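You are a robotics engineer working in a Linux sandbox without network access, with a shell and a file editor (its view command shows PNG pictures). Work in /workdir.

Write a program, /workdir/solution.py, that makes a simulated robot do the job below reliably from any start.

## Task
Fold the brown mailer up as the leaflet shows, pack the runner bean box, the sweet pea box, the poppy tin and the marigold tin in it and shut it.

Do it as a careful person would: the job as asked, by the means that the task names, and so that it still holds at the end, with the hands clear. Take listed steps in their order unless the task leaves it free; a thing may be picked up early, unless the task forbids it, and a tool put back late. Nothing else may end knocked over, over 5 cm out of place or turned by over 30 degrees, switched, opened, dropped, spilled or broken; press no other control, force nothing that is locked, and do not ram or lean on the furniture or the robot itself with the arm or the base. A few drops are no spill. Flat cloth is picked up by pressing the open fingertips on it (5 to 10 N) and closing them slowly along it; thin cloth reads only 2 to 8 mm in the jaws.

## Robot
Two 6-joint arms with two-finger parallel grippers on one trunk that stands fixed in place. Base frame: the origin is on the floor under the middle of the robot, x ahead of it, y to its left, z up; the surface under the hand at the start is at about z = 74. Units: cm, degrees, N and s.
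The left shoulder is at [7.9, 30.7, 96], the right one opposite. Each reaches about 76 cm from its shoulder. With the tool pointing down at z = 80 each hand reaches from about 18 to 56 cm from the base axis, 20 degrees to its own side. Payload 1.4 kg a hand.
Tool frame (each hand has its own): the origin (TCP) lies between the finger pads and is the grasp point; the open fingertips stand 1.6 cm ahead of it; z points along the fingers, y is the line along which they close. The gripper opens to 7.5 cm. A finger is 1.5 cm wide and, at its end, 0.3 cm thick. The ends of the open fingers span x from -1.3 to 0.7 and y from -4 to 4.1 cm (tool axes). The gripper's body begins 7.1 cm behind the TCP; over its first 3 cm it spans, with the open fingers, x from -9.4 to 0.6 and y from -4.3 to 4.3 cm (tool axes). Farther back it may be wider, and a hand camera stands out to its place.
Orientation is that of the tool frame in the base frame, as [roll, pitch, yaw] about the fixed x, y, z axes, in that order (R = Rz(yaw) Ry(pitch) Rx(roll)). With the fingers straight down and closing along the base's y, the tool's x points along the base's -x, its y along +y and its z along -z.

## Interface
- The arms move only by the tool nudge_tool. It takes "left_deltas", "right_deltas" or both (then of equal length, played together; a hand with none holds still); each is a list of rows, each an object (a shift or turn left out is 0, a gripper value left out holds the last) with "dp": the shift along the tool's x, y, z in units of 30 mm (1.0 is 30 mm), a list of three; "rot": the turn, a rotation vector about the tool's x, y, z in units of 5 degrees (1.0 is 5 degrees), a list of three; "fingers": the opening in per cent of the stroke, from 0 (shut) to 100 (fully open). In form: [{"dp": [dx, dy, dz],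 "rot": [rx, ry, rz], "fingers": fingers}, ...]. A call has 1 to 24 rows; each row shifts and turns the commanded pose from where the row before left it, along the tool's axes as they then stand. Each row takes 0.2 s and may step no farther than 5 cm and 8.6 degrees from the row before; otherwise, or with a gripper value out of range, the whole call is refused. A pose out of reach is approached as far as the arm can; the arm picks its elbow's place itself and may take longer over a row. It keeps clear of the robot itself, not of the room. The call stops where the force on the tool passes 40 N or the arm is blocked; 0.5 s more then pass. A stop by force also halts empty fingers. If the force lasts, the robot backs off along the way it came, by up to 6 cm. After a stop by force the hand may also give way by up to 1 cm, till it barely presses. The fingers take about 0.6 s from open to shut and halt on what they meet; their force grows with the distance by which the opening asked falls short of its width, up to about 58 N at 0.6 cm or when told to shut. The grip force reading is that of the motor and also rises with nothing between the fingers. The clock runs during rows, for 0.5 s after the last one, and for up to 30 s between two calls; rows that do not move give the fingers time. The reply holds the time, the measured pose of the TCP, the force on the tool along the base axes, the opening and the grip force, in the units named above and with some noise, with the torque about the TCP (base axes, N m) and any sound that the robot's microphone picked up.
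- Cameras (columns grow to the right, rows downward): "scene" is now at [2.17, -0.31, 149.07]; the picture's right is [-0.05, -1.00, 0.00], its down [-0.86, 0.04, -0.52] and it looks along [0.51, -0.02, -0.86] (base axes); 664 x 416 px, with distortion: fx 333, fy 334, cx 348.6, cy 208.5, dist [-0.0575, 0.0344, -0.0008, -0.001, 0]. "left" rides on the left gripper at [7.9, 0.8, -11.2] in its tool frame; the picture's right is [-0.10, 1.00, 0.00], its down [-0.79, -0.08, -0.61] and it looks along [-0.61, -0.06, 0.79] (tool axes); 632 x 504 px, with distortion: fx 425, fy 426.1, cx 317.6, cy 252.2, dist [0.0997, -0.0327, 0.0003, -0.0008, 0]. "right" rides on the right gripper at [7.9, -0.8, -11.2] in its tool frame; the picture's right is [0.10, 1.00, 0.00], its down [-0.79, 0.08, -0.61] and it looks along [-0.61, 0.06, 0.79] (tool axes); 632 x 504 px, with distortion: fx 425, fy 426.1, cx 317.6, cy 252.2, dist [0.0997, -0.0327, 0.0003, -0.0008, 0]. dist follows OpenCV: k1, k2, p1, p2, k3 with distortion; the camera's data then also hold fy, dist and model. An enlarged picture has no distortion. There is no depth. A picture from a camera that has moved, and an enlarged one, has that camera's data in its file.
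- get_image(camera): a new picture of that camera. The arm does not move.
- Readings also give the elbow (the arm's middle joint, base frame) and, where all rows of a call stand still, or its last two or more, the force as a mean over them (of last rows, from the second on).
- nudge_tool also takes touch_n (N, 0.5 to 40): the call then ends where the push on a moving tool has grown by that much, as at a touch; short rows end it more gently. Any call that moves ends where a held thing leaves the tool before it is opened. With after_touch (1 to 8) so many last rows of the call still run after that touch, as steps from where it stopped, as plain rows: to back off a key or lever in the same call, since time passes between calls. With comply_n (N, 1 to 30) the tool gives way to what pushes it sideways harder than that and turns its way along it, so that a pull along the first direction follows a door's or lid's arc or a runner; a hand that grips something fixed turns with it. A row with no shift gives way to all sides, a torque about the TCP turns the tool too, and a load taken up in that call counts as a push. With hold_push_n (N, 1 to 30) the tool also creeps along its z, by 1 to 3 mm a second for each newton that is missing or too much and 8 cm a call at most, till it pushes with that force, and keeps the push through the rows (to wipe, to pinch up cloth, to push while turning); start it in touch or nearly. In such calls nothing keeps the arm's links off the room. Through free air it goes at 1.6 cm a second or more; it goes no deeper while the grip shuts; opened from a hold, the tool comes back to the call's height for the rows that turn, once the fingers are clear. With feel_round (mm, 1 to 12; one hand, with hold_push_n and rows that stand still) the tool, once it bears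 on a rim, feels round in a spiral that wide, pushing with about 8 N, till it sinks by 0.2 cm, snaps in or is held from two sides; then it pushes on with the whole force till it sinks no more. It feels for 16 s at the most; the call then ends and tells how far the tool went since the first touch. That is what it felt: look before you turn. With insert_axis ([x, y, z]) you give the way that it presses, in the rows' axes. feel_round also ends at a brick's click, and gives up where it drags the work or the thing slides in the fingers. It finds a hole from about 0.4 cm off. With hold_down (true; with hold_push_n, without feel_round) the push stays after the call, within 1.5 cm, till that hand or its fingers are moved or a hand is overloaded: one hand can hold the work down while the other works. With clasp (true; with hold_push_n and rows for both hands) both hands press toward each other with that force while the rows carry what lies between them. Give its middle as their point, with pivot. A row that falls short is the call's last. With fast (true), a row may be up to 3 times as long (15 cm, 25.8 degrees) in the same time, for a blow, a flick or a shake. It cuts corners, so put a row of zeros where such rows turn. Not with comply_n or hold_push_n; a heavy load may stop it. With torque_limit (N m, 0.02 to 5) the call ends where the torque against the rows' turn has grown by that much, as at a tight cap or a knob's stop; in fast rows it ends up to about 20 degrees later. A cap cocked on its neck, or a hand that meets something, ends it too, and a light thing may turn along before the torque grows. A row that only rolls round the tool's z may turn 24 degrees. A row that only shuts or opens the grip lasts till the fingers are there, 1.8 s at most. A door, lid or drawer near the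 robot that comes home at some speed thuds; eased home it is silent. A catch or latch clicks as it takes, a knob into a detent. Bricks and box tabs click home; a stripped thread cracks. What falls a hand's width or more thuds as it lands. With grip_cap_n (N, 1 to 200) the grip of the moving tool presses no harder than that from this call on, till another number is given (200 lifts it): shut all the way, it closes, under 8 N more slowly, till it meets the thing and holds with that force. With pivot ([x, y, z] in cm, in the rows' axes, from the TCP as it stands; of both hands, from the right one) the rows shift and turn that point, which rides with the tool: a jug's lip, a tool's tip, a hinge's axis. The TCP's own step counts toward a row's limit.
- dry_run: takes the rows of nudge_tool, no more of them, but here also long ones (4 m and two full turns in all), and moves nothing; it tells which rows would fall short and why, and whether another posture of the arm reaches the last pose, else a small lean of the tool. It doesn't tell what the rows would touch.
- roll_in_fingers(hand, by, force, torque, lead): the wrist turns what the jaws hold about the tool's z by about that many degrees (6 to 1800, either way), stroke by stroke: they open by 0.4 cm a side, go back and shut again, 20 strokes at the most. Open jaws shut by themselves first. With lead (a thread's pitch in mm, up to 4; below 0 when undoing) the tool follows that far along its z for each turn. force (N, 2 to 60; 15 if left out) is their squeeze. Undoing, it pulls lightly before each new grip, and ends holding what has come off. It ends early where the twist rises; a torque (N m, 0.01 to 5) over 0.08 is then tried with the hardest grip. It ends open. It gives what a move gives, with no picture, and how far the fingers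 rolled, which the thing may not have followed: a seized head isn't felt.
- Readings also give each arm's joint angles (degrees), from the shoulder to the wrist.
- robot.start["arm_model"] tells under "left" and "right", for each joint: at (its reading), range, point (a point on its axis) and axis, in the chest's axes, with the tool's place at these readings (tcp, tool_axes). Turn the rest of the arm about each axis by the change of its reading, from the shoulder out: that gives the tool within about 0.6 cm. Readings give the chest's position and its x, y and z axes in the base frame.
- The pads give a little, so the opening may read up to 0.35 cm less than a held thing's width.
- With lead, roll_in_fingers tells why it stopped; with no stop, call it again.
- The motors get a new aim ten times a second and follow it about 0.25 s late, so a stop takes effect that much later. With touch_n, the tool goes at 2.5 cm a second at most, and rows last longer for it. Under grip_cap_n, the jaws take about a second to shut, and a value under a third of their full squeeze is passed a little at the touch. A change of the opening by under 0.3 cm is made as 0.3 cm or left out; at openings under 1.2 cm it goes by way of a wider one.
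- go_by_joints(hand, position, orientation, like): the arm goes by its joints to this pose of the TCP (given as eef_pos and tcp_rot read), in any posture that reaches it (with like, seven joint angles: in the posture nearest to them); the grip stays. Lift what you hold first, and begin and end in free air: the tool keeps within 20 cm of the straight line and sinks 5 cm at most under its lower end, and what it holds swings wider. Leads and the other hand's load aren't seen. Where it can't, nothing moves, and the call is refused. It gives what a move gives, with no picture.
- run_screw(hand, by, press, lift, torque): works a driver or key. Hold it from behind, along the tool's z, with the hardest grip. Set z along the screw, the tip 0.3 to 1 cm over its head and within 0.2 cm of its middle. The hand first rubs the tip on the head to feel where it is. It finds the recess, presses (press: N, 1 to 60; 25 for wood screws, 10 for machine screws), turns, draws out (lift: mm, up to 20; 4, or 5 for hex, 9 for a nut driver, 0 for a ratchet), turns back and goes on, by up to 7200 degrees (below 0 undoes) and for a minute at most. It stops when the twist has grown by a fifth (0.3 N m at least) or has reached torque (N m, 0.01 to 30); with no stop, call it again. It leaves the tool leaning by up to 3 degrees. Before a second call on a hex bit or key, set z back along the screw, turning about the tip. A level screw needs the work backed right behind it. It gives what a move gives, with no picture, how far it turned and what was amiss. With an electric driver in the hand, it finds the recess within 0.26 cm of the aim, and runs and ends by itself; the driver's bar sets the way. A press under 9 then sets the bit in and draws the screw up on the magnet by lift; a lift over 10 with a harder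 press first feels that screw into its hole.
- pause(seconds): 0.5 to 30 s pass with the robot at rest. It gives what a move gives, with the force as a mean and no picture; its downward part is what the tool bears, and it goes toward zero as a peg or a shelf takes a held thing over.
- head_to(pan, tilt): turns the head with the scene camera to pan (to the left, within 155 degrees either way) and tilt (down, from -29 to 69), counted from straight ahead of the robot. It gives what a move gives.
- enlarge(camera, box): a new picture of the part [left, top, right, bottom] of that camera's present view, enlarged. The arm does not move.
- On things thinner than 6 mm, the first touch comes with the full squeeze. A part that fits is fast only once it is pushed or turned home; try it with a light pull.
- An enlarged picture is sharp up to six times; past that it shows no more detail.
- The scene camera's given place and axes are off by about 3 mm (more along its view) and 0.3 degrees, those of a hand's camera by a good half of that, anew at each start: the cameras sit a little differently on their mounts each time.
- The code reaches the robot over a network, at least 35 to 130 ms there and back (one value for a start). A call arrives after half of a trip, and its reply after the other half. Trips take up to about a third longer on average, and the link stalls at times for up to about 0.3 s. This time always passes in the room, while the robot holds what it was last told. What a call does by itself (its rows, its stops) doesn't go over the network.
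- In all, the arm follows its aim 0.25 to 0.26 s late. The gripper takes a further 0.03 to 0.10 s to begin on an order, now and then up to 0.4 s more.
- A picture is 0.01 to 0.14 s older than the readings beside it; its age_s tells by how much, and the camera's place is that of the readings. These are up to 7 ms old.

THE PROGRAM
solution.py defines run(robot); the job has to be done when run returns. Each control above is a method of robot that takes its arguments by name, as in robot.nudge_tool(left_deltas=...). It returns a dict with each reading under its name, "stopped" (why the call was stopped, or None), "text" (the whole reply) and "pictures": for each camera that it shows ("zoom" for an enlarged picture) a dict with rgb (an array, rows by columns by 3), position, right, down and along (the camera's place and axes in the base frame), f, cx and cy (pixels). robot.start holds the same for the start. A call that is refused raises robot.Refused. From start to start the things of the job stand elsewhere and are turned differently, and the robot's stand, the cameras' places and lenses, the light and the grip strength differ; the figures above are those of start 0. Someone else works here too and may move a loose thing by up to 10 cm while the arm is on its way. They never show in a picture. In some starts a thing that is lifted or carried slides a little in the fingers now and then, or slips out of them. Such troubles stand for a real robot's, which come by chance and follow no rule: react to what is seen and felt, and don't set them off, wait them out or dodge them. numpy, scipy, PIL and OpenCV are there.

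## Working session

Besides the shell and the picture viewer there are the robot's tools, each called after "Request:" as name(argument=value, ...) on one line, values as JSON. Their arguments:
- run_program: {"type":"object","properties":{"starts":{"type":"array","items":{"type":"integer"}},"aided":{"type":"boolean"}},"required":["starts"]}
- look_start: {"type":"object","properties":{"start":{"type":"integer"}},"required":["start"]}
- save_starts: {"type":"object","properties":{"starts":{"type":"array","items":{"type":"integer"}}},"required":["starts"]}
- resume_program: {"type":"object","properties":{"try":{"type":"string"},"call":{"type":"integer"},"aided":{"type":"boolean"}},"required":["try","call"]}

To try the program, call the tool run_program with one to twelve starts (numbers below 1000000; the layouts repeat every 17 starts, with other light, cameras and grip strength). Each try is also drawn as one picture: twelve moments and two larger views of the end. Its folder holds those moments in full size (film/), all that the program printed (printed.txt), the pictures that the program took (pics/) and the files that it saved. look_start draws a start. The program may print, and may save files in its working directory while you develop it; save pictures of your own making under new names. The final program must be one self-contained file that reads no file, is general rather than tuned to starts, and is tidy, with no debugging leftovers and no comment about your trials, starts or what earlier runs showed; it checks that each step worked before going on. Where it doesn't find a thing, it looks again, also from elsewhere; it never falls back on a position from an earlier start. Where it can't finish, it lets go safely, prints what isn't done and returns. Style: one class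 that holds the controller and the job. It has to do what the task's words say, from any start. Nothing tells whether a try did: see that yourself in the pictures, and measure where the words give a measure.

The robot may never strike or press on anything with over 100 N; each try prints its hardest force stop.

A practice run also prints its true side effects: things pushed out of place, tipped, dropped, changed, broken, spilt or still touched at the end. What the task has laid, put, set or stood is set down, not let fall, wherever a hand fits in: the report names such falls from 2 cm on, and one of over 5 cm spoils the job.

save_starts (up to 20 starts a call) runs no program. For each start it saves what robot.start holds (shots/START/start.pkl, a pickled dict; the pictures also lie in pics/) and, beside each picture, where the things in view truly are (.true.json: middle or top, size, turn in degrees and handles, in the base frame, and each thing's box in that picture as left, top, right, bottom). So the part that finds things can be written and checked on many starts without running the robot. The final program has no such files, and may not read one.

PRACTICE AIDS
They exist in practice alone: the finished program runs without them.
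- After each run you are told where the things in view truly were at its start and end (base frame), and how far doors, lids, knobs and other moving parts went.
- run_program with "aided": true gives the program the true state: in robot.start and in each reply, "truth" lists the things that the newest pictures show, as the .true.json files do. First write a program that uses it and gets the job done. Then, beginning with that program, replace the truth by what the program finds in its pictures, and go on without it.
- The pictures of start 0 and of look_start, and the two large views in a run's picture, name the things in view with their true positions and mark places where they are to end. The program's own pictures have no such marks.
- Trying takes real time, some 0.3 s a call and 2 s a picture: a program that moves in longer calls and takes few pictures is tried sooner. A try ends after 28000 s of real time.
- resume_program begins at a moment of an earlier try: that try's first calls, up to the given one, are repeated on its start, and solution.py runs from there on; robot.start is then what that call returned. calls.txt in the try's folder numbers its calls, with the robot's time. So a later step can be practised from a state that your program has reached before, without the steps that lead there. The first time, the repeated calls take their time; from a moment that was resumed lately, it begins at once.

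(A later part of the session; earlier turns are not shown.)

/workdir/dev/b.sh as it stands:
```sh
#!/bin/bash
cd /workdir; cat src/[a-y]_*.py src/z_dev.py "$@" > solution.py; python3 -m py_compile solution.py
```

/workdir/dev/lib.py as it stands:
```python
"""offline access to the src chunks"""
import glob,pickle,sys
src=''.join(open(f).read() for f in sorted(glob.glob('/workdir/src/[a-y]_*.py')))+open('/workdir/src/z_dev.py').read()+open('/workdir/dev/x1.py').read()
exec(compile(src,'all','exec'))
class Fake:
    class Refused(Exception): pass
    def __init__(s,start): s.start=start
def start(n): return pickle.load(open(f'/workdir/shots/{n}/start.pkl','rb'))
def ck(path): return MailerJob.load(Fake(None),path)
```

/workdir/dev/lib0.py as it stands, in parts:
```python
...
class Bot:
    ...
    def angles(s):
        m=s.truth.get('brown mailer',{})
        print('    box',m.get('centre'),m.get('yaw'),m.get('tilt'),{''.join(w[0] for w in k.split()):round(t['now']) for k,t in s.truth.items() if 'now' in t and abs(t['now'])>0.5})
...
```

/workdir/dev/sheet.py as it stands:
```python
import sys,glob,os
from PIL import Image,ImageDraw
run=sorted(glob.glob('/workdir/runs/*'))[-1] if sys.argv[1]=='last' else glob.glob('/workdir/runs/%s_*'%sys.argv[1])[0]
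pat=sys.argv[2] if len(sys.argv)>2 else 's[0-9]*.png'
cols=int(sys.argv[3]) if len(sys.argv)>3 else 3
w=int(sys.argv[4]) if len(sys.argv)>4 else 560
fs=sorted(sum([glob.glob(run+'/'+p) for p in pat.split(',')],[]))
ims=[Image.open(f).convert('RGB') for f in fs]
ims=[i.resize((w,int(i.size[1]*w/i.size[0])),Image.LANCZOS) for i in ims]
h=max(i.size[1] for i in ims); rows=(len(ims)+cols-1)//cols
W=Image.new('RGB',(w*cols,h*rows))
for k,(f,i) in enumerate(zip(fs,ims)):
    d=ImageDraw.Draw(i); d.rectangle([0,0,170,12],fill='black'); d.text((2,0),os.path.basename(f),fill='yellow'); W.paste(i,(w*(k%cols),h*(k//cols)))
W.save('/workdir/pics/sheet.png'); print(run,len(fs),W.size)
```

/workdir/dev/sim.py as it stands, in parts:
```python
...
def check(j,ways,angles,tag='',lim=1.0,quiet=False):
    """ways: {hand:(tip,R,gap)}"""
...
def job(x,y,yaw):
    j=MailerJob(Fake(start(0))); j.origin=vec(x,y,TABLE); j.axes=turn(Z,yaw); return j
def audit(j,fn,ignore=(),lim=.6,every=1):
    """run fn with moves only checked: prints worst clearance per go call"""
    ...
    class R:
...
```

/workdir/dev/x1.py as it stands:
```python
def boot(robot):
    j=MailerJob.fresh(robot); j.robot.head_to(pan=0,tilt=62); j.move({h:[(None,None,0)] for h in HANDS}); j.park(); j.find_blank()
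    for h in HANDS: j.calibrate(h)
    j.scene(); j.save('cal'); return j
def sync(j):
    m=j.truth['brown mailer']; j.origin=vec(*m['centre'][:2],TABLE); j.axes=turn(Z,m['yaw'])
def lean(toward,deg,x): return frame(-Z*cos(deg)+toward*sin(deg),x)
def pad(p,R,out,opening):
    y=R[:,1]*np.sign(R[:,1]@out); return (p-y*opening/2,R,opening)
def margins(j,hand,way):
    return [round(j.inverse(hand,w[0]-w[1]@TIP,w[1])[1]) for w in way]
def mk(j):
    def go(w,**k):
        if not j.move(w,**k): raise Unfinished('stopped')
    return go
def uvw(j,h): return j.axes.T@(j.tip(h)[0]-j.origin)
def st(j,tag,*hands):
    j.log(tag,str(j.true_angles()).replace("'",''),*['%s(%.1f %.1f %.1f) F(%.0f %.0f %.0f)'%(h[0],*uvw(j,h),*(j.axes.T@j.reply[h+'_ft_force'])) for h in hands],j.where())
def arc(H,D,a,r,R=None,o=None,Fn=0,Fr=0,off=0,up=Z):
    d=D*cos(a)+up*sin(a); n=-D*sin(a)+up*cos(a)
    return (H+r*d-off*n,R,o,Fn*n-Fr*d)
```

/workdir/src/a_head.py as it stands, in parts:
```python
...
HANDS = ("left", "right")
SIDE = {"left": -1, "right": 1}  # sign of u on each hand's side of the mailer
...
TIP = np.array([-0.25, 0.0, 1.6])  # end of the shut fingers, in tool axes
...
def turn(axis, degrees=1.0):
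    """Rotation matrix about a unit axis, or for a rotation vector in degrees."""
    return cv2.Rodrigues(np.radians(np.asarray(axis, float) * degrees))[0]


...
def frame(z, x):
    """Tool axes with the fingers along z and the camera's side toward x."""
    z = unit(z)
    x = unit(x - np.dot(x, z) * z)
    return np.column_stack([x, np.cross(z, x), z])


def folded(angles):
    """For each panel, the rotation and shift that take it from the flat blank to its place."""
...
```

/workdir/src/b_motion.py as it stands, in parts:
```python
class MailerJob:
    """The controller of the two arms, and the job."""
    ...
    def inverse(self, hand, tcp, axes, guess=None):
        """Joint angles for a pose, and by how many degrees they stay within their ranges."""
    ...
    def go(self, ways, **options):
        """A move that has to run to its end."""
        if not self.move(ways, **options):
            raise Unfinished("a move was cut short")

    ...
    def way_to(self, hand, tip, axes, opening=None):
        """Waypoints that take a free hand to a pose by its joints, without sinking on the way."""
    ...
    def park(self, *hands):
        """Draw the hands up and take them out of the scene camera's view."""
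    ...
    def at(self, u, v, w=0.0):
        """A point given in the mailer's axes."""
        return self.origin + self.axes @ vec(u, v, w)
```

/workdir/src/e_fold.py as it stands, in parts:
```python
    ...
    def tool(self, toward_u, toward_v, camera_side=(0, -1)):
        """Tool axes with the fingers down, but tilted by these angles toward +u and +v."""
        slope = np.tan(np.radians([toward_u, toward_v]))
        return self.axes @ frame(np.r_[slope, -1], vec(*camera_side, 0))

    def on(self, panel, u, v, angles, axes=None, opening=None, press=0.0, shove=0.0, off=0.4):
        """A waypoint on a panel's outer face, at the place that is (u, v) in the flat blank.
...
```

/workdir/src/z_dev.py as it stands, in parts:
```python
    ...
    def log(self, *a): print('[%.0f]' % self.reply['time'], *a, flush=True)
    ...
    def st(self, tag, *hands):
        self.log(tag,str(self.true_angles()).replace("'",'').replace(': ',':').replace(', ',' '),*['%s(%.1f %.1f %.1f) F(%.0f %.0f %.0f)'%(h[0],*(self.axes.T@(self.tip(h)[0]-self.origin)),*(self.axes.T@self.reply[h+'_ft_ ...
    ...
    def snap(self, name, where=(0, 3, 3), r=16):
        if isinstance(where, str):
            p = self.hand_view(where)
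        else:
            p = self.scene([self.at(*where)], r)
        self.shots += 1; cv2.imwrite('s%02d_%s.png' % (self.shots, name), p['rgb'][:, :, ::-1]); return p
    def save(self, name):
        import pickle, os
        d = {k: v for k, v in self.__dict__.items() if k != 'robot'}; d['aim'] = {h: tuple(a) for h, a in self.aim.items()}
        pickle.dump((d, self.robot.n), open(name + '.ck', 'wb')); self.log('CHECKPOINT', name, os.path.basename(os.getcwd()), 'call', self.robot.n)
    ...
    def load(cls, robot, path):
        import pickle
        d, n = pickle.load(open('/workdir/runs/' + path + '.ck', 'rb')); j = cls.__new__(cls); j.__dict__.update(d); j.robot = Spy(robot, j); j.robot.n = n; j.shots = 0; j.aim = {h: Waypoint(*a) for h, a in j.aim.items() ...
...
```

View /workdir/runs/051_start3/s01_end.png

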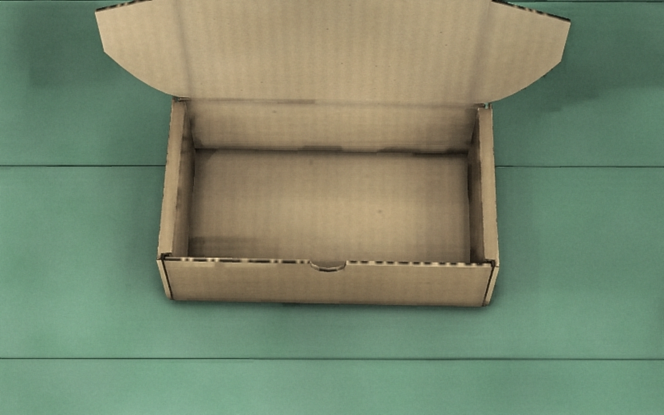

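```bash
cd /workdir; cat > /tmp/t1.py <<'E'
exec(open('/workdir/dev/sim.py').read())
TRAY={'front':90,'back':90}
for h in HANDS: TRAY.update({h+' front ear':90,h+' back ear':90,h+' outer':90,h+' top':80,h+' inner':100})
for xc in (36,41,45):
  j=job(xc,0,-90); j.angles=TRAY
  for cam in (1,-1):
    for lam in (0,20,40,60):
        out=[]; q=None
        for lid,a in ((0,0),(0,25),(0,50),(-5,75),(-10,100),(-10,115)):
            A={**TRAY,'lid':lid,'flap':a}; R,t=folded(A)['flap']
            ax=j.axes@R@turn(Z,-lam)@frame(-Y,cam*X); tip=j.on('flap',4,24.6,A,off=0).tip
            q,m=j.inverse('right',tip-ax@TIP,ax,q); out.append('%d(%s)'%(m,' '.join('%d'%x for x in q[2:])))
        print(xc,cam,lam,*out)
E
python3 /tmp/t1.py
```

```text
36 1 0 -1(41 89 89 -49) 36(86 51 108 -44) 48(113 16 129 -45) 33(129 -24 144 -59) 0(133 -87 150 -89) -37(122 -125 146 -113)
36 1 20 21(70 66 73 -54) 56(105 31 90 -53) 43(131 -5 109 -58) 28(146 -47 120 -71) -10(147 -98 124 -89) -39(138 -127 121 -104)
36 1 40 40(89 47 54 -57) 55(119 14 68 -58) 31(143 -22 82 -65) 19(155 -62 90 -76) -18(155 -106 92 -89) -41(147 -129 90 -99)
36 1 60 33(105 26 35 -55) 42(129 -4 44 -59) 26(148 -38 53 -68) 15(156 -72 57 -78) -17(154 -105 58 -89) -36(148 -124 57 -98)
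36 -1 0 -3(68 77 89 121) -8(103 43 105 126) -7(131 7 124 125) 4(147 -37 137 113) -13(150 -101 141 90) -48(139 -136 138 72)
36 -1 20 2(87 58 71 115) 1(118 24 84 116) 5(143 -13 98 112) 15(155 -57 106 102) -18(156 -106 108 90) -45(147 -133 106 80)
36 -1 40 5(102 41 52 112) 6(126 7 60 111) 12(146 -30 69 105) 19(154 -66 73 98) -15(153 -103 74 90) -37(147 -125 73 83)
36 -1 60 3(113 20 32 114) 6(129 -10 37 111) 13(141 -43 42 104) 17(144 -70 44 97) -6(142 -94 45 89) -23(139 -111 44 84)
41 1 0 -23(7 104 90 -53) -200(1 129 106 -49) -330(1 142 126 -51) -262(1 495 144 -60) -549(126 637 143 -89) -516(117 604 140 -108)
41 1 20 11(47 76 72 -58) 54(94 33 87 -57) 50(124 -6 104 -62) 36(138 -46 114 -74) -4(139 -92 117 -89) -30(131 -118 114 -101)
41 1 40 32(72 55 53 -60) 55(108 17 65 -62) 40(134 -21 77 -68) 28(146 -58 84 -78) -9(146 -97 86 -89) -31(139 -119 84 -98)
41 1 60 32(90 34 34 -58) 39(117 0 41 -62) 37(137 -34 49 -70) 22(145 -65 53 -79) -7(144 -95 53 -89) -25(138 -113 53 -97)
41 -1 0 0(45 87 89 118) -3(93 45 103 121) -1(123 4 120 119) 9(140 -39 130 108) -6(142 -94 134 90) -37(132 -125 131 76)
41 -1 20 5(70 65 71 112) 4(106 27 82 113) 8(133 -13 94 109) 17(146 -54 100 100) -9(146 -97 102 90) -34(139 -122 101 81)
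41 -1 40 8(86 48 51 109) 9(114 11 59 108) 14(135 -26 66 103) 20(143 -61 69 97) -6(142 -94 70 90) -26(136 -114 70 84)
41 -1 60 6(98 28 31 111) 9(116 -3 36 108) 15(129 -36 40 102) 21(132 -62 42 96) 2(130 -85 43 90) -13(127 -101 42 85)
45 1 0 -47(1 105 90 -56) -186(1 119 105 -52) -325(1 137 123 -55) -243(116 331 134 -68) -193(120 281 139 -89) -163(110 251 136 -106)
45 1 20 -17(22 87 72 -60) 50(84 37 86 -59) 52(116 -5 101 -65) 42(131 -45 109 -75) 1(132 -86 112 -89) -23(124 -111 110 -100)
45 1 40 23(54 64 53 -62) 53(97 21 63 -64) 47(126 -19 74 -70) 32(138 -55 80 -79) -3(138 -91 82 -89) -23(131 -111 80 -97)
45 1 60 31(75 41 33 -61) 38(106 5 40 -64) 45(128 -30 47 -72) 27(136 -60 50 -80) 0(135 -88 51 -89) -18(130 -106 50 -96)
45 -1 0 -13(1 107 89 116) -247(1 137 102 118) -332(1 147 117 116) -400(1 150 125 109) -489(1 482 135 93) -514(126 602 127 78)
45 -1 20 7(51 74 71 110) 6(96 30 80 111) 10(125 -12 91 107) 18(138 -51 97 99) -3(138 -91 98 90) -26(131 -114 97 82)
45 -1 40 10(71 55 51 107) 10(103 16 58 107) 15(125 -23 64 102) 21(133 -56 67 96) 0(133 -87 68 90) -18(127 -106 67 84)
45 -1 60 7(83 36 31 110) 10(104 2 35 107) 16(118 -31 39 101) 21(122 -55 41 96) 9(120 -78 41 90) -6(117 -94 41 85)
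```

```bash
cd /workdir; cat > src/g_lid.py <<'E'

    # ----- Shutting -----

    def astride(self, hand, panel, u, v, angles, lean, opening, back=0.0):
        """A waypoint with a finger on each face of the flap or a wing, from its outer corner."""
        rotation, _ = folded({**self.angles, **angles})[panel]
        axes = self.axes @ rotation @ turn(Z, -SIDE[hand] * lean) @ frame(-Y, SIDE[hand] * X)
        point = self.on(panel, SIDE[hand] * u, v, angles, axes, opening, off=0)
        return point._replace(tip=point.tip - back * axes[:, 2])

    def crease_flap(self):
        """One hand holds a side wall while the other bends the tuck flap in."""
        def flap(lid, angle, opening=0, back=0.0):
            return self.astride("right", "flap", 2.5, 24.3, {"lid": lid, "flap": angle}, 38, opening, back)

        lid, angle = self.angles["lid"], self.angles["flap"]
        axes = self.tool(0, 25)
        wall = self.at(-9.75, -1, 3)
        self.go({"left": self.way_to("left", wall - 8 * axes[:, 2], axes, 3.5) + [(wall, axes)],
                 "right": self.way_to("right", *flap(lid, angle, 5, 8)[:3]) + [flap(lid, angle, 5)]})
        self.go({"left": [(None, None, 0)], "right": [(None, None, 0)]})
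        self.st("gripped", *HANDS)
        self.go({"right": [flap(-a / 8, a) for a in range(16, 97, 16)]}, swing=6)
        self.st("twisted", *HANDS)
        self.snap("twisted", (0, 3, 12), 16)
        self.robot.pause(seconds=8)
        self.go({"right": [flap(-4, 75), flap(0, 55), flap(0, 52, 3), flap(0, 52, 3, 8)],
                 "left": [(None, None, 0)] * 2 + [(None, None, 3.5), (wall - 8 * axes[:, 2], axes)]}, swing=6)
        self.st("flap free")

    def crease_wings(self):
        """Both hands bend the wings in together, so that the mailer stays where it is."""
        def wings(*stages):
            return {hand: [self.astride(hand, f"{hand} wing", 11.9, 17.8, {f"{hand} wing": angle}, 58, *more)
                           for angle, *more in stages] for hand in HANDS}

        self.go({hand: self.way_to(hand, *way[0][:3]) + way[1:]
                 for hand, way in wings((0, 5, 7), (0, 5), (0, 0)).items()})
        self.st("wings gripped", *HANDS)
        self.go(wings(*[(angle, 0) for angle in range(15, 91, 15)]), swing=6)
        self.st("wings twisted", *HANDS)
        self.snap("wings", (0, 3, 12), 16)
        self.go(wings((70, 0), (48, 0), (45, 3), (45, 3, 6)), swing=6)
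        self.st("wings free")

        def pinch(*stages):
            ways = {hand: [] for hand in HANDS}
            for hand, (u, opening, push) in product(HANDS, stages):
                point = self.astride(hand, "lid", u, 17, {}, 68, opening)
                ahead = self.axes @ folded(self.angles)["lid"][0][:, 2]
                ways[hand].append(point._replace(tip=point.tip + max(opening / 2 - 0.6, 0.2) * ahead,
                                                 push=-push * SIDE[hand] * self.axes[:, 0]))
            return ways

        self.go(pinch((16, 3.2, 0), (12, 3.2, 0)))
        self.go(pinch((9, 3.2, 4), (7.5, 3.2, 4), (5.6, 3, 2)), step=0.8)
        self.st("wings over", *HANDS)
        self.go(pinch((5.6, 1.1, 0), (5.6, 1.1, 0)), step=0.8)
        self.st("wings pinched", *HANDS)
        self.snap("pinched", (0, 3, 12), 16)
        self.robot.pause(seconds=12)
        self.go(pinch((5.6, 3.2, 0), (9, 3.2, 0), (15, 3.2, 0)), step=1.5)
        self.st("wings done")
E
cat > /tmp/t2.py <<'E'
exec(open('/workdir/dev/sim.py').read())
TRAY={'front':90,'back':90,'lid':0,'flap':0}
for h in HANDS: TRAY.update({h+' front ear':90,h+' back ear':90,h+' outer':90,h+' top':80,h+' inner':100})
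for xc in (37,41,45):
    print(xc); j=job(xc,0,-90); j.angles=TRAY
    def f():
        j.park(); j.crease_flap(); j.park(); j.angles={**TRAY,'flap':50}; j.crease_wings(); j.park()
    audit(j,f,ignore=('flap','wing','left '))
E
python3 /tmp/t2.py
```

```text
37
  > self.go({"right": [flap(-a / 8, a) for a in range(16, 97, 16 | r finger/lid -1.1@18/18, r margin -3.3@18/18
  > self.go({"right": [flap(-4, 75), flap(0, 55), flap(0, 52, 3) | r finger/lid -0.6@1/9
  > self.go(pinch((9, 3.2, 4), (7.5, 3.2, 4), (5.6, 3, 2)), step | l finger/lid 0.4@4/4, r finger/lid 0.4@4/4, l body/lw -2.7@4/4, r body/rw -2.7@4/4
  > self.go(pinch((5.6, 1.1, 0), (5.6, 1.1, 0)), step=0.8) | l finger/lid -2.0@1/2, l body/lw -2.7@2/2, r finger/lid -2.0@1/2, r body/rw -2.7@2/2
  > self.go(pinch((5.6, 3.2, 0), (9, 3.2, 0), (15, 3.2, 0)), ste | l finger/lid 0.4@1/6, l body/lw -2.8@1/6, r finger/lid 0.4@1/6, r body/rw -2.8@1/6
41
  > self.go({"right": [flap(-a / 8, a) for a in range(16, 97, 16 | r finger/lid -1.1@18/18, r margin 1.9@18/18
  > self.go({"right": [flap(-4, 75), flap(0, 55), flap(0, 52, 3) | r finger/lid -0.6@1/9
  > self.go(pinch((9, 3.2, 4), (7.5, 3.2, 4), (5.6, 3, 2)), step | l finger/lid 0.4@4/4, r finger/lid 0.4@4/4, l body/lw -2.7@4/4, r body/rw -2.7@4/4
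  > self.go(pinch((5.6, 1.1, 0), (5.6, 1.1, 0)), step=0.8) | l finger/lid -2.0@1/2, l body/lw -2.7@2/2, r finger/lid -2.0@1/2, r body/rw -2.7@2/2
  > self.go(pinch((5.6, 3.2, 0), (9, 3.2, 0), (15, 3.2, 0)), ste | l finger/lid 0.4@1/6, l body/lw -2.8@1/6, r finger/lid 0.4@1/6, r body/rw -2.8@1/6
45
  > self.go({"right": [flap(-a / 8, a) for a in range(16, 97, 16 | r finger/lid -1.1@18/18
  > self.go({"right": [flap(-4, 75), flap(0, 55), flap(0, 52, 3) | r finger/lid -0.6@1/9
  > self.go(pinch((9, 3.2, 4), (7.5, 3.2, 4), (5.6, 3, 2)), step | l finger/lid 0.4@4/4, r finger/lid 0.4@4/4, l body/lw -2.7@4/4, r body/rw -2.7@4/4
  > self.go(pinch((5.6, 1.1, 0), (5.6, 1.1, 0)), step=0.8) | l finger/lid -2.0@1/2, l body/lw -2.7@1/2, r finger/lid -2.0@1/2, r body/rw -2.7@1/2
  > self.go(pinch((5.6, 3.2, 0), (9, 3.2, 0), (15, 3.2, 0)), ste | l finger/lid 0.4@1/6, l body/lw -2.7@1/6, r finger/lid 0.4@1/6, r body/rw -2.7@1/6
```

```bash
cd /workdir; cat > dev/e27.py <<'E'
def run(robot):
    j=MailerJob.load(robot,'051_start3/tray'); j.angles.update(lid=0,flap=0,back=89)
    j.crease_flap(); j.park(); j.snap('a',(0,3,10),16); j.sync(); j.save('flap'); j.log(j.angles)
    j.crease_wings(); j.park(); j.snap('b',(0,3,10),16); j.sync(); j.st('end'); j.save('wings')
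E
dev/b.sh dev/x1.py dev/e27.py
```

```text
(no output)
```

Request:
resume_program(try="051_start3", call=152, aided=true)

```text
start 3: the program ran to its end; ended at 447 s after 22 calls; force stops 0; side effects: none; picture: runs/052_start3/film.png
truly, at the start (base frame, cm): brown mailer middle [42.8, -4.8, 74.1], turned 15.0 degrees; runner bean box middle [44.5, 31.6, 75.0], turned -125.0 degrees; brown mailer inside top [42.7, -4.4, 74.3], turned 15.0 degrees; sweet pea box middle [24.1, 35.1, 74.9], turned -125.0 degrees; poppy tin middle [36.2, -25.3, 74.8], turned 72.0 degrees; marigold tin middle [29.0, -36.9, 74.8], turned 46.0 degrees; brown mailer left lid wing middle [27.8, 8.9, 74.1], turned to 0.0 degrees (shut 90.0, open 0.0); brown mailer lid middle [38.5, 11.6, 74.1], turned to -0.0 degrees (shut 90.0, open 0.0); brown mailer tuck flap middle [36.5, 19.4, 74.1], turned to -0.0 degrees (shut 90.0, open 0.0); brown mailer left front ear middle [33.1, -16.0, 74.1], turned to -0.0 degrees (shut 90.0, open 0.0); brown mailer left wall top middle [27.1, -8.9, 74.1], turned to 0.0 degrees (shut 90.0, open 0.0); brown mailer left outer wall middle [30.2, -8.1, 74.1], turned to -0.0 degrees (shut 90.0, open 0.0); brown mailer left inner wall middle [24.0, -9.7, 74.1], turned to 0.0 degrees (shut 90.0, open 0.0); brown mailer left back ear middle [28.8, 0.2, 74.1], turned to 0.0 degrees (shut 90.0, open 0.0); brown mailer back wall middle [40.6, 3.5, 74.1], turned to -0.0 degrees (shut 90.0, open 0.0); brown mailer right lid wing middle [49.2, 14.5, 74.1], turned to 0.0 degrees (shut 90.0, open 0.0)
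truly, at the end (base frame, cm): brown mailer middle [37.9, 2.1, 74.1], turned -85.0 degrees; runner bean box middle [44.5, 31.6, 75.0], turned -125.0 degrees; brown mailer inside top [38.3, 2.2, 74.3], turned -85.0 degrees; sweet pea box middle [24.1, 35.1, 74.9], turned -125.0 degrees; poppy tin middle [34.3, -25.7, 74.8], turned 96.0 degrees; marigold tin middle [29.0, -36.9, 74.8], turned 46.0 degrees; brown mailer left lid wing middle [40.9, 12.9, 85.5], turned to 44.2 degrees (shut 90.0, open 0.0); brown mailer left wall top middle [37.1, 11.9, 80.0], turned to 80.3 degrees (shut 90.0, open 0.0); brown mailer left outer wall middle [37.0, 12.2, 77.1], turned to 89.6 degrees (shut 90.0, open 0.0); brown mailer left front ear middle [33.9, 11.6, 76.9], turned to 89.5 degrees (shut 90.0, open 0.0); brown mailer left inner wall middle [37.1, 11.5, 77.2], turned to 98.9 degrees (shut 90.0, open 0.0); brown mailer right lid wing middle [42.7, -8.0, 85.5], turned to 44.1 degrees (shut 90.0, open 0.0); brown mailer right wall top middle [38.7, -7.6, 80.0], turned to 79.6 degrees (shut 90.0, open 0.0); brown mailer right front ear middle [35.5, -7.8, 76.9], turned to 89.5 degrees (shut 90.0, open 0.0); brown mailer right outer wall middle [38.7, -7.9, 77.1], turned to 89.6 degrees (shut 90.0, open 0.0); brown mailer right inner wall middle [38.7, -7.2, 77.2], turned to 99.5 degrees (shut 90.0, open 0.0)
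truly, parts that move: brown mailer left lid wing turns from 90 (shut) to 0 (open) degrees: 0 at the start, -0.8 to 89.3 on the way, 44.2 at the end; brown mailer lid turns from 90 (shut) to 0 (open) degrees: -0 at the start, -6.2 to 1.4 on the way, 1.4 at the end; brown mailer tuck flap turns from 90 (shut) to 0 (open) degrees: -0 at the start, -0 to 90.4 on the way, 52.2 at the end; brown mailer left front ear turns from 90 (shut) to 0 (open) degrees: -0 at the start, -0 to 95.2 on the way, 89.5 at the end; brown mailer left wall top turns from 90 (shut) to 0 (open) degrees: 0 at the start, 0 to 99 on the way, 80.3 at the end; brown mailer left outer wall turns from 90 (shut) to 0 (open) degrees: -0 at the start, -0 to 90.6 on the way, 89.6 at the end; brown mailer left inner wall turns from 90 (shut) to 0 (open) degrees: 0 at the start, 0 to 107.6 on the way, 98.9 at the end; brown mailer left back ear turns from 90 (shut) to 0 (open) degrees: 0 at the start, 0 to 0 on the way, 0 at the end
[388] gripped {lfe:90 lwt:80 low:90 liw:100 bw:89 fw:89} l(-9.8 -1.0 3.2) F(-1 0 0) r(2.4 6.2 19.1) F(-3 6 3) box 0.1 0.0 0.2/0
[392] twisted {l:-6 tf:90 lfe:90 lwt:80 low:90 liw:100 bw:87 fw:89} l(-10.0 -0.9 3.3) F(-0 -0 0) r(1.9 6.1 17.0) F(1 -1 1) box -0.3 0.5 0.2/1
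[403] flap free {tf:52 lfe:90 lwt:80 low:90 liw:99 bw:89 fw:89} box -0.2 0.4 0.1/1
[408] CHECKPOINT flap 052_start3 call 161
[408] {'left wing': -0.7, 'lid': 1.2, 'flap': 52.4, 'left front ear': 89.5, 'left top': 80.3, 'left outer': 89.6, 'left inner': 98.9, 'left back ear': 89.5, 'back': 89.1, 'right wing': 0.0, 'front': 89.4, 'right back ear': 89.5, 'right outer': 89.6, 'right top': 79.6, 'right inner': 99.5, 'right front ear': 89.5}
[414] wings gripped {lfe:90 lwt:80 low:90 liw:99 rbe:90 row:90 rwt:80 riw:100 rfe:90} l(-11.9 5.8 12.8) F(-0 -1 1) r(11.7 5.9 12.6) F(0 0 2) box 0.0 0.2 0.2/0
[418] wings twisted {llw:89 lwt:80 low:90 liw:99 rlw:90 rbe:90 row:90 rwt:80 riw:100} l(-8.9 2.9 12.7) F(-1 -0 1) r(9.0 3.0 12.6) F(1 -1 -1) box 0.1 0.3 0.2/0
[422] wings free {llw:44 lfe:90 lwt:80 low:90 liw:99 rlw:44 rbe:90 row:90 rwt:80 riw:100 rfe:90} box -0.1 0.3 0.1/-1
[426] wings over {llw:44 tf:52 lfe:90 lwt:80 low:90 liw:99 bw:91 rlw:44 rbe:90 row:90 rwt:80 riw:100} l(-5.0 4.5 11.8) F(-0 0 0) r(4.8 4.3 11.9) F(0 -1 -0) box -2.1 -4.0 0.1/5
[427] wings pinched {llw:44 tf:52 lwt:80 bw:91 rlw:44 rbe:90 row:90 rwt:80 riw:100} l(-5.5 5.3 11.6) F(1 -2 1) r(5.4 5.2 11.7) F(-1 -2 0) box -2.1 -4.0 0.1/5
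[442] wings done {llw:44 tf:52 lwt:80 low:90 liw:99 bw:91 rlw:44 rbe:90 row:90 rwt:80 riw:100} box -2.1 -4.0 0.1/5
[447] end {llw:44 lfe:90 lwt:80 low:90 liw:99 rlw:44 row:90 rwt:80 riw:100 rfe:90} box 0.0 0.0 0.1/0
[447] CHECKPOINT wings 052_start3 call 174
```

```bash
cd /workdir; python3 dev/sheet.py last 's0*.png' 3 520
```

```text
/workdir/runs/052_start3 5 (1560, 650)
```

View /workdir/pics/sheet.png

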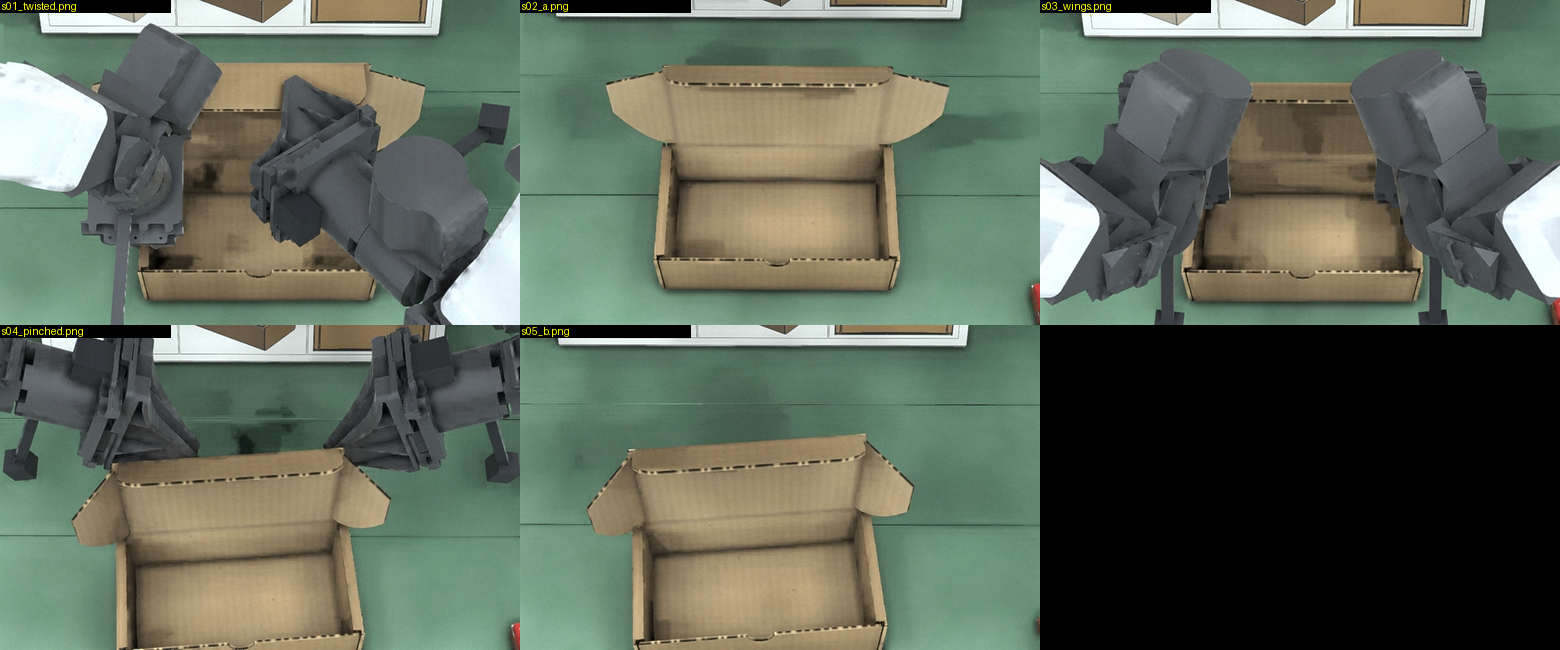

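```bash
cd /workdir; python3 - <<'E'
s=open('src/g_lid.py').read()
s=s.replace('''        self.go(wings(*[(angle, 0) for angle in range(15, 91, 15)]), swing=6)
''','''        self.go(wings(*[(angle, 0) for angle in range(15, 106, 15)]), swing=6)
        self.robot.pause(seconds=12)
''').replace("wings((70, 0), (48, 0), (45, 3), (45, 3, 6))","wings((85, 0), (65, 0), (60, 3), (60, 3, 6))")
s=s.replace('''        self.go(pinch((16, 3.2, 0), (12, 3.2, 0)))
        self.go(pinch((9, 3.2, 4), (7.5, 3.2, 4), (5.6, 3, 2)), step=0.8)
''','''        self.go(pinch((16, 4.1, 0), (12, 4.1, 0)))
        self.go(pinch((10.2, 4.1, 2), (9, 4, 3)), step=0.8)
        self.st("wings square", *HANDS)
        self.go(pinch((7.5, 3.6, 4), (5.8, 2.8, 2)), step=0.8)
''').replace('''        self.snap("wings", (0, 3, 12), 16)
''','')
open('src/g_lid.py','w').write(s)
E
cat > dev/e28.py <<'E'
def run(robot):
    j=MailerJob.load(robot,'052_start3/flap')
    j.crease_wings(); j.park(); j.snap('b',(0,3,10),16); j.sync(); j.st('end'); j.save('wings')
E
dev/b.sh dev/x1.py dev/e28.py
```

```text
(no output)
```

Request:
resume_program(try="052_start3", call=161, aided=true)

```text
start 3: the program crashed; ended at 419 s after 2 calls; force stops 0; side effects: seed mailer right dust is still touched; seed mailer left dust is still touched; picture: runs/053_start3/film.png
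truly, at the start (base frame, cm): brown mailer middle [42.8, -4.8, 74.1], turned 15.0 degrees; runner bean box middle [44.5, 31.6, 75.0], turned -125.0 degrees; brown mailer inside top [42.7, -4.4, 74.3], turned 15.0 degrees; sweet pea box middle [24.1, 35.1, 74.9], turned -125.0 degrees; poppy tin middle [36.2, -25.3, 74.8], turned 72.0 degrees; marigold tin middle [29.0, -36.9, 74.8], turned 46.0 degrees; brown mailer left lid wing middle [27.8, 8.9, 74.1], turned to 0.0 degrees (shut 90.0, open 0.0); brown mailer lid middle [38.5, 11.6, 74.1], turned to -0.0 degrees (shut 90.0, open 0.0); brown mailer tuck flap middle [36.5, 19.4, 74.1], turned to -0.0 degrees (shut 90.0, open 0.0); brown mailer left front ear middle [33.1, -16.0, 74.1], turned to -0.0 degrees (shut 90.0, open 0.0); brown mailer left wall top middle [27.1, -8.9, 74.1], turned to 0.0 degrees (shut 90.0, open 0.0); brown mailer left outer wall middle [30.2, -8.1, 74.1], turned to -0.0 degrees (shut 90.0, open 0.0); brown mailer left inner wall middle [24.0, -9.7, 74.1], turned to 0.0 degrees (shut 90.0, open 0.0); brown mailer left back ear middle [28.8, 0.2, 74.1], turned to 0.0 degrees (shut 90.0, open 0.0); brown mailer back wall middle [40.6, 3.5, 74.1], turned to -0.0 degrees (shut 90.0, open 0.0); brown mailer right lid wing middle [49.2, 14.5, 74.1], turned to 0.0 degrees (shut 90.0, open 0.0)
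truly, at the end (base frame, cm): brown mailer middle [42.2, 0.0, 74.2], turned -91.0 degrees; runner bean box middle [44.5, 31.6, 75.0], turned -125.0 degrees; brown mailer inside top [42.6, 0.0, 74.3], turned -91.0 degrees; sweet pea box middle [24.1, 35.1, 74.9], turned -125.0 degrees; poppy tin middle [34.3, -25.7, 74.8], turned 96.0 degrees; marigold tin middle [29.0, -36.9, 74.8], turned 46.0 degrees; brown mailer right lid wing middle [45.6, -8.9, 85.5], turned to 91.9 degrees (shut 90.0, open 0.0); brown mailer left lid wing middle [45.8, 8.8, 85.5], turned to 92.8 degrees (shut 90.0, open 0.0); brown mailer left wall top middle [42.3, 9.7, 80.0], turned to 80.3 degrees (shut 90.0, open 0.0); brown mailer right wall top middle [42.1, -9.8, 80.0], turned to 79.6 degrees (shut 90.0, open 0.0); brown mailer lid middle [47.8, -0.1, 85.4], turned to 1.1 degrees (shut 90.0, open 0.0); brown mailer left inner wall middle [42.3, 9.4, 77.2], turned to 98.9 degrees (shut 90.0, open 0.0); brown mailer right inner wall middle [42.1, -9.4, 77.2], turned to 99.5 degrees (shut 90.0, open 0.0); brown mailer left outer wall middle [42.3, 10.1, 77.1], turned to 89.6 degrees (shut 90.0, open 0.0); brown mailer right outer wall middle [42.1, -10.1, 77.1], turned to 89.6 degrees (shut 90.0, open 0.0); brown mailer tuck flap middle [45.7, -0.1, 92.4], turned to 52.4 degrees (shut 90.0, open 0.0)
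truly, parts that move: brown mailer left lid wing turns from 90 (shut) to 0 (open) degrees: 0 at the start, -0.8 to 92.8 on the way, 92.8 at the end; brown mailer lid turns from 90 (shut) to 0 (open) degrees: -0 at the start, -6.2 to 1.3 on the way, 1.1 at the end; brown mailer tuck flap turns from 90 (shut) to 0 (open) degrees: -0 at the start, -0 to 90.4 on the way, 52.4 at the end; brown mailer left front ear turns from 90 (shut) to 0 (open) degrees: -0 at the start, -0 to 89.5 on the way, 89.5 at the end; brown mailer left wall top turns from 90 (shut) to 0 (open) degrees: 0 at the start, 0 to 80.4 on the way, 80.3 at the end; brown mailer left outer wall turns from 90 (shut) to 0 (open) degrees: -0 at the start, -0 to 90 on the way, 89.6 at the end; brown mailer left inner wall turns from 90 (shut) to 0 (open) degrees: 0 at the start, 0 to 100.1 on the way, 98.9 at the end; brown mailer left back ear turns from 90 (shut) to 0 (open) degrees: 0 at the start, 0 to 0 on the way, 0 at the end
[414] wings gripped {lfe:90 lwt:80 low:90 liw:99 row:90 rwt:80 riw:100 rfe:90} l(-11.9 5.7 12.8) F(-0 -1 1) r(11.7 5.9 12.6) F(1 1 2) box 0.0 0.2 0.2/0
[419] !! ['stopped in row 21 (left hand): the arm was blocked (arm near the other arm); the commanded pose is now the mea']
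Traceback (most recent call last):
  File "solution.py", line 1001, in run
    j.crease_wings(); j.park(); j.snap('b',(0,3,10),16); j.sync(); j.st('end'); j.save('wings')
    ~~~~~~~~~~~~~~^^
  File "solution.py", line 897, in crease_wings
    self.go(wings(*[(angle, 0) for angle in range(15, 106, 15)]), swing=6)
    ~~~~~~~^^^^^^^^^^^^^^^^^^^^^^^^^^^^^^^^^^^^^^^^^^^^^^^^^^^^^^^^^^^^^^^
  File "solution.py", line 355, in go
    raise Unfinished("a move was cut short")
<run_path>.Unfinished: a move was cut short
```

```bash
cd /workdir; cat > /tmp/t3.py <<'E'
exec(open('/workdir/dev/sim.py').read())
TRAY={'front':90,'back':90,'lid':0,'flap':52}
for h in HANDS: TRAY.update({h+' front ear':90,h+' back ear':90,h+' outer':90,h+' top':80,h+' inner':100})
for xc in (38,41,45):
  j=job(xc,0,-90); j.angles=TRAY
  for lean,v in ((58,17.8),(66,17.3),(72,17.3)):
    for a in (0,110,120,130):
        A={**TRAY,'right wing':a,'left wing':30}
        w=j.astride('right','right wing',11.9,v,A,lean,0); l=j.astride('left','left wing',11.9,v,A,lean,0)
        print(xc,lean,a,end=' '); check(j,{'right':w[:3]},A,lim=1.2,quiet=False) if xc==41 or a in(0,120) else print()
E
python3 /tmp/t3.py | grep q
```

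```text
38 58 0  r q[  7  28 105  35  33 -76] m31 finger/rw -0.9
38 58 120  r q[ 51  27 107  32 147  73] m31 finger/flap -2.0 finger/rw -0.9 body/flap 0.7
38 66 0  r q[  5  31 107  31  24 -78] m22 finger/rw -0.9
38 66 120  r q[ 54  30 110  26 155  75] m23 finger/flap -0.6 finger/rw -0.9 body/flap 1.1
38 72 0  r q[  3  33 108  29  18 -80] m16 finger/rw -0.9
38 72 120  r q[ 55  32 111  23 161  75] m17 finger/flap 0.3 finger/rw -0.9
41 58 0  r q[  7  34  95  40  33 -77] m31 finger/rw -0.9
41 58 110  r q[ 46  23 116   8 141  50] m37 finger/flap -0.4 finger/rw -0.9
41 58 120  r q[ 48  30 104  28 146  67] m32 finger/flap -2.0 finger/rw -0.9 body/flap 0.7
41 58 130  r q[ 48  39  87  51 148  86] m30 finger/flap -3.1 finger/rw -0.9 body/flap -2.3
41 66 0  r q[  4  37  98  36  24 -79] m22 finger/rw -0.9
41 66 110  r q[ 49  25 122  -6 148  46] m30 finger/flap 0.4 finger/rw -0.9
41 66 120  r q[ 50  32 107  20 154  67] m24 finger/flap -0.6 finger/rw -0.9 body/flap 1.1
41 66 130  r q[ 50  42  88  51 156  91] m22 finger/flap -2.2 finger/rw -0.9 body/flap -0.1
41 72 0  r q[  3  39  98  34  18 -81] m16 finger/rw -0.9
41 72 110  r q[ 50  27 126 -19 154  41] m24 finger/flap 1.2 finger/rw -0.9
41 72 120  r q[ 52  33 110  13 160  65] m18 finger/flap 0.3 finger/rw -0.9
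41 72 130  r q[ 52  45  87  54 162  96] m16 finger/flap -0.6 finger/rw -0.9 body/flap 0.2 cam/front 0.9
45 58 0  r q[  6  43  81  47  33 -78] m31 finger/rw -0.9
45 58 120  r q[ 44  34  97  25 144  61] m34 finger/flap -2.0 finger/rw -0.9 body/flap 0.7
45 66 0  r q[  4  45  83  43  24 -80] m22 finger/rw -0.9
45 66 120  r q[ 46  35 102  14 152  58] m26 finger/flap -0.6 finger/rw -0.9 body/flap 1.1
45 72 0  r q[  3  47  84  41  18 -82] m16 finger/rw -0.9
45 72 120  r q[ 47  36 106   4 158  54] m20 finger/flap 0.3 finger/rw -0.9
```

```bash
cd /workdir; python3 - <<'E'
s=open('src/g_lid.py').read()
i=s.index("        def wings(*stages)"); k=s.index("        def pinch(")
s=s[:i]+'''        def wing(hand, angle, opening=0, back=0.0):
            return self.astride(hand, f"{hand} wing", 11.7, 17.5, {f"{hand} wing": angle}, 70, opening, back)

        self.go({hand: self.way_to(hand, *wing(hand, 0, 5, 7)[:3]) + [wing(hand, 0, 5), wing(hand, 0)]
                 for hand in HANDS})
        self.st("wings gripped", *HANDS)
        for hand in HANDS:
            self.go({hand: [wing(hand, angle) for angle in range(15, 121, 15)]}, swing=7.6)
            self.st("twisted", *HANDS)
            self.robot.pause(seconds=10)
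            self.go({hand: [wing(hand, angle) for angle in (105, 90, 75, 62)]}, swing=7.6)
        self.go({hand: [wing(hand, 62, 3), wing(hand, 62, 3, 5)] for hand in HANDS})
        self.st("wings free")

'''+s[k:]
s=s.replace("self.go(pinch((16, 4.1, 0), (12, 4.1, 0)))","self.go(pinch((17, 4.1, 0), (12, 4.1, 0)))")
open('src/g_lid.py','w').write(s)
E
dev/b.sh dev/x1.py dev/e28.py
```

```text
(no output)
```

Request:
resume_program(try="052_start3", call=161, aided=true)

```text
start 3: the program ran to its end; ended at 477 s after 18 calls; force stops 0; side effects: none; picture: runs/054_start3/film.png
truly, at the start (base frame, cm): brown mailer middle [42.8, -4.8, 74.1], turned 15.0 degrees; runner bean box middle [44.5, 31.6, 75.0], turned -125.0 degrees; brown mailer inside top [42.7, -4.4, 74.3], turned 15.0 degrees; sweet pea box middle [24.1, 35.1, 74.9], turned -125.0 degrees; poppy tin middle [36.2, -25.3, 74.8], turned 72.0 degrees; marigold tin middle [29.0, -36.9, 74.8], turned 46.0 degrees; brown mailer left lid wing middle [27.8, 8.9, 74.1], turned to 0.0 degrees (shut 90.0, open 0.0); brown mailer lid middle [38.5, 11.6, 74.1], turned to -0.0 degrees (shut 90.0, open 0.0); brown mailer tuck flap middle [36.5, 19.4, 74.1], turned to -0.0 degrees (shut 90.0, open 0.0); brown mailer left front ear middle [33.1, -16.0, 74.1], turned to -0.0 degrees (shut 90.0, open 0.0); brown mailer left wall top middle [27.1, -8.9, 74.1], turned to 0.0 degrees (shut 90.0, open 0.0); brown mailer left outer wall middle [30.2, -8.1, 74.1], turned to -0.0 degrees (shut 90.0, open 0.0); brown mailer left inner wall middle [24.0, -9.7, 74.1], turned to 0.0 degrees (shut 90.0, open 0.0); brown mailer left back ear middle [28.8, 0.2, 74.1], turned to 0.0 degrees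 (shut 90.0, open 0.0); brown mailer back wall middle [40.6, 3.5, 74.1], turned to -0.0 degrees (shut 90.0, open 0.0); brown mailer right lid wing middle [49.2, 14.5, 74.1], turned to 0.0 degrees (shut 90.0, open 0.0)
truly, at the end (base frame, cm): brown mailer middle [42.4, 0.0, 74.1], turned -91.0 degrees; runner bean box middle [44.5, 31.6, 75.0], turned -125.0 degrees; brown mailer inside top [42.8, 0.0, 74.3], turned -91.0 degrees; sweet pea box middle [24.1, 35.1, 74.9], turned -125.0 degrees; poppy tin middle [34.3, -25.7, 74.8], turned 96.0 degrees; marigold tin middle [29.0, -36.9, 74.8], turned 46.0 degrees; brown mailer right wall top middle [42.2, -9.8, 80.0], turned to 79.6 degrees (shut 90.0, open 0.0); brown mailer left wall top middle [42.6, 9.7, 80.0], turned to 80.4 degrees (shut 90.0, open 0.0); brown mailer right lid wing middle [45.7, -8.8, 85.5], turned to 97.6 degrees (shut 90.0, open 0.0); brown mailer left lid wing middle [46.0, 8.6, 85.5], turned to 98.3 degrees (shut 90.0, open 0.0); brown mailer right front ear middle [39.1, -9.7, 76.9], turned to 89.5 degrees (shut 90.0, open 0.0); brown mailer right outer wall middle [42.2, -10.1, 77.1], turned to 89.6 degrees (shut 90.0, open 0.0); brown mailer left outer wall middle [42.6, 10.1, 77.1], turned to 89.6 degrees (shut 90.0, open 0.0); brown mailer right inner wall middle [42.3, -9.4, 77.2], turned to 99.5 degrees (shut 90.0, open 0.0); brown mailer left inner wall middle [42.6, 9.4, 77.2], turned to 98.8 degrees (shut 90.0, open 0.0); brown mailer tuck flap middle [46.0, -0.1, 92.7], turned to 45.6 degrees (shut 90.0, open 0.0)
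truly, parts that move: brown mailer left lid wing turns from 90 (shut) to 0 (open) degrees: 0 at the start, -0.7 to 166.9 on the way, 98.3 at the end; brown mailer lid turns from 90 (shut) to 0 (open) degrees: -0 at the start, -0.3 to 0.6 on the way, -0.3 at the end; brown mailer tuck flap turns from 90 (shut) to 0 (open) degrees: -0 at the start, -0 to 52.4 on the way, 45.6 at the end; brown mailer left front ear turns from 90 (shut) to 0 (open) degrees: -0 at the start, -0 to 89.5 on the way, 89.5 at the end; brown mailer left wall top turns from 90 (shut) to 0 (open) degrees: 0 at the start, 0 to 80.4 on the way, 80.4 at the end; brown mailer left outer wall turns from 90 (shut) to 0 (open) degrees: -0 at the start, -0 to 89.6 on the way, 89.6 at the end; brown mailer left inner wall turns from 90 (shut) to 0 (open) degrees: 0 at the start, 0 to 98.9 on the way, 98.8 at the end; brown mailer left back ear turns from 90 (shut) to 0 (open) degrees: 0 at the start, 0 to 0 on the way, 0 at the end
[414] wings gripped {lfe:90 lwt:80 low:90 liw:99 row:90 rwt:80 riw:100 rfe:90} l(-11.8 5.6 11.9) F(-0 1 0) r(11.5 5.8 12.0) F(1 0 0) box 0.0 0.1 0.2/0
[418] twisted {llw:120 tf:52 lfe:90 lwt:80 low:90 liw:99 row:90 rwt:80 riw:100} l(-7.6 3.4 11.9) F(-4 -1 -0) r(11.5 5.8 12.0) F(1 2 0) box 0.0 0.2 0.2/0
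[435] twisted {llw:64 tf:52 lfe:90 lwt:80 low:90 liw:99 rlw:119 row:90 rwt:80 riw:100} l(-10.3 3.4 12.0) F(0 0 -2) r(7.5 3.2 12.1) F(5 -2 0) box -0.1 0.1 0.2/-1
[449] wings free {llw:63 lfe:90 lwt:80 low:90 liw:99 rlw:62 row:90 rwt:80 riw:100 rfe:90} box -0.1 0.2 0.1/-1
[454] wings square {llw:103 lfe:90 lwt:80 low:90 liw:99 rlw:102 row:90 rwt:80 riw:100 rfe:90} l(-8.4 4.0 11.6) F(-1 3 -1) r(8.2 3.9 11.7) F(-0 -5 0) box -0.1 0.3 0.1/-1
[455] wings over {llw:142 tf:52 lfe:90 lwt:80 low:90 liw:99 rlw:146 row:90 rwt:80 riw:100} l(-5.8 4.7 11.8) F(-1 -1 0) r(5.6 4.8 12.0) F(3 -1 1) box 0.1 0.6 0.2/0
[457] wings pinched {llw:167 tf:46 lwt:80 low:90 liw:99 rlw:166 row:90 rwt:80 riw:100} l(-5.7 5.7 11.7) F(-0 -4 1) r(5.6 5.5 11.9) F(0 -1 1) box -0.1 0.5 0.1/-1
[472] wings done {llw:98 tf:46 lfe:90 lwt:80 low:90 liw:99 rlw:98 row:90 rwt:80 riw:100 rfe:90} box 0.0 0.5 0.1/-1
[477] end {llw:98 tf:46 lfe:90 lwt:80 low:90 liw:99 rlw:98 row:90 rwt:80 riw:100 rfe:90} box 0.0 0.0 0.1/0
[477] CHECKPOINT wings 054_start3 call 179
```

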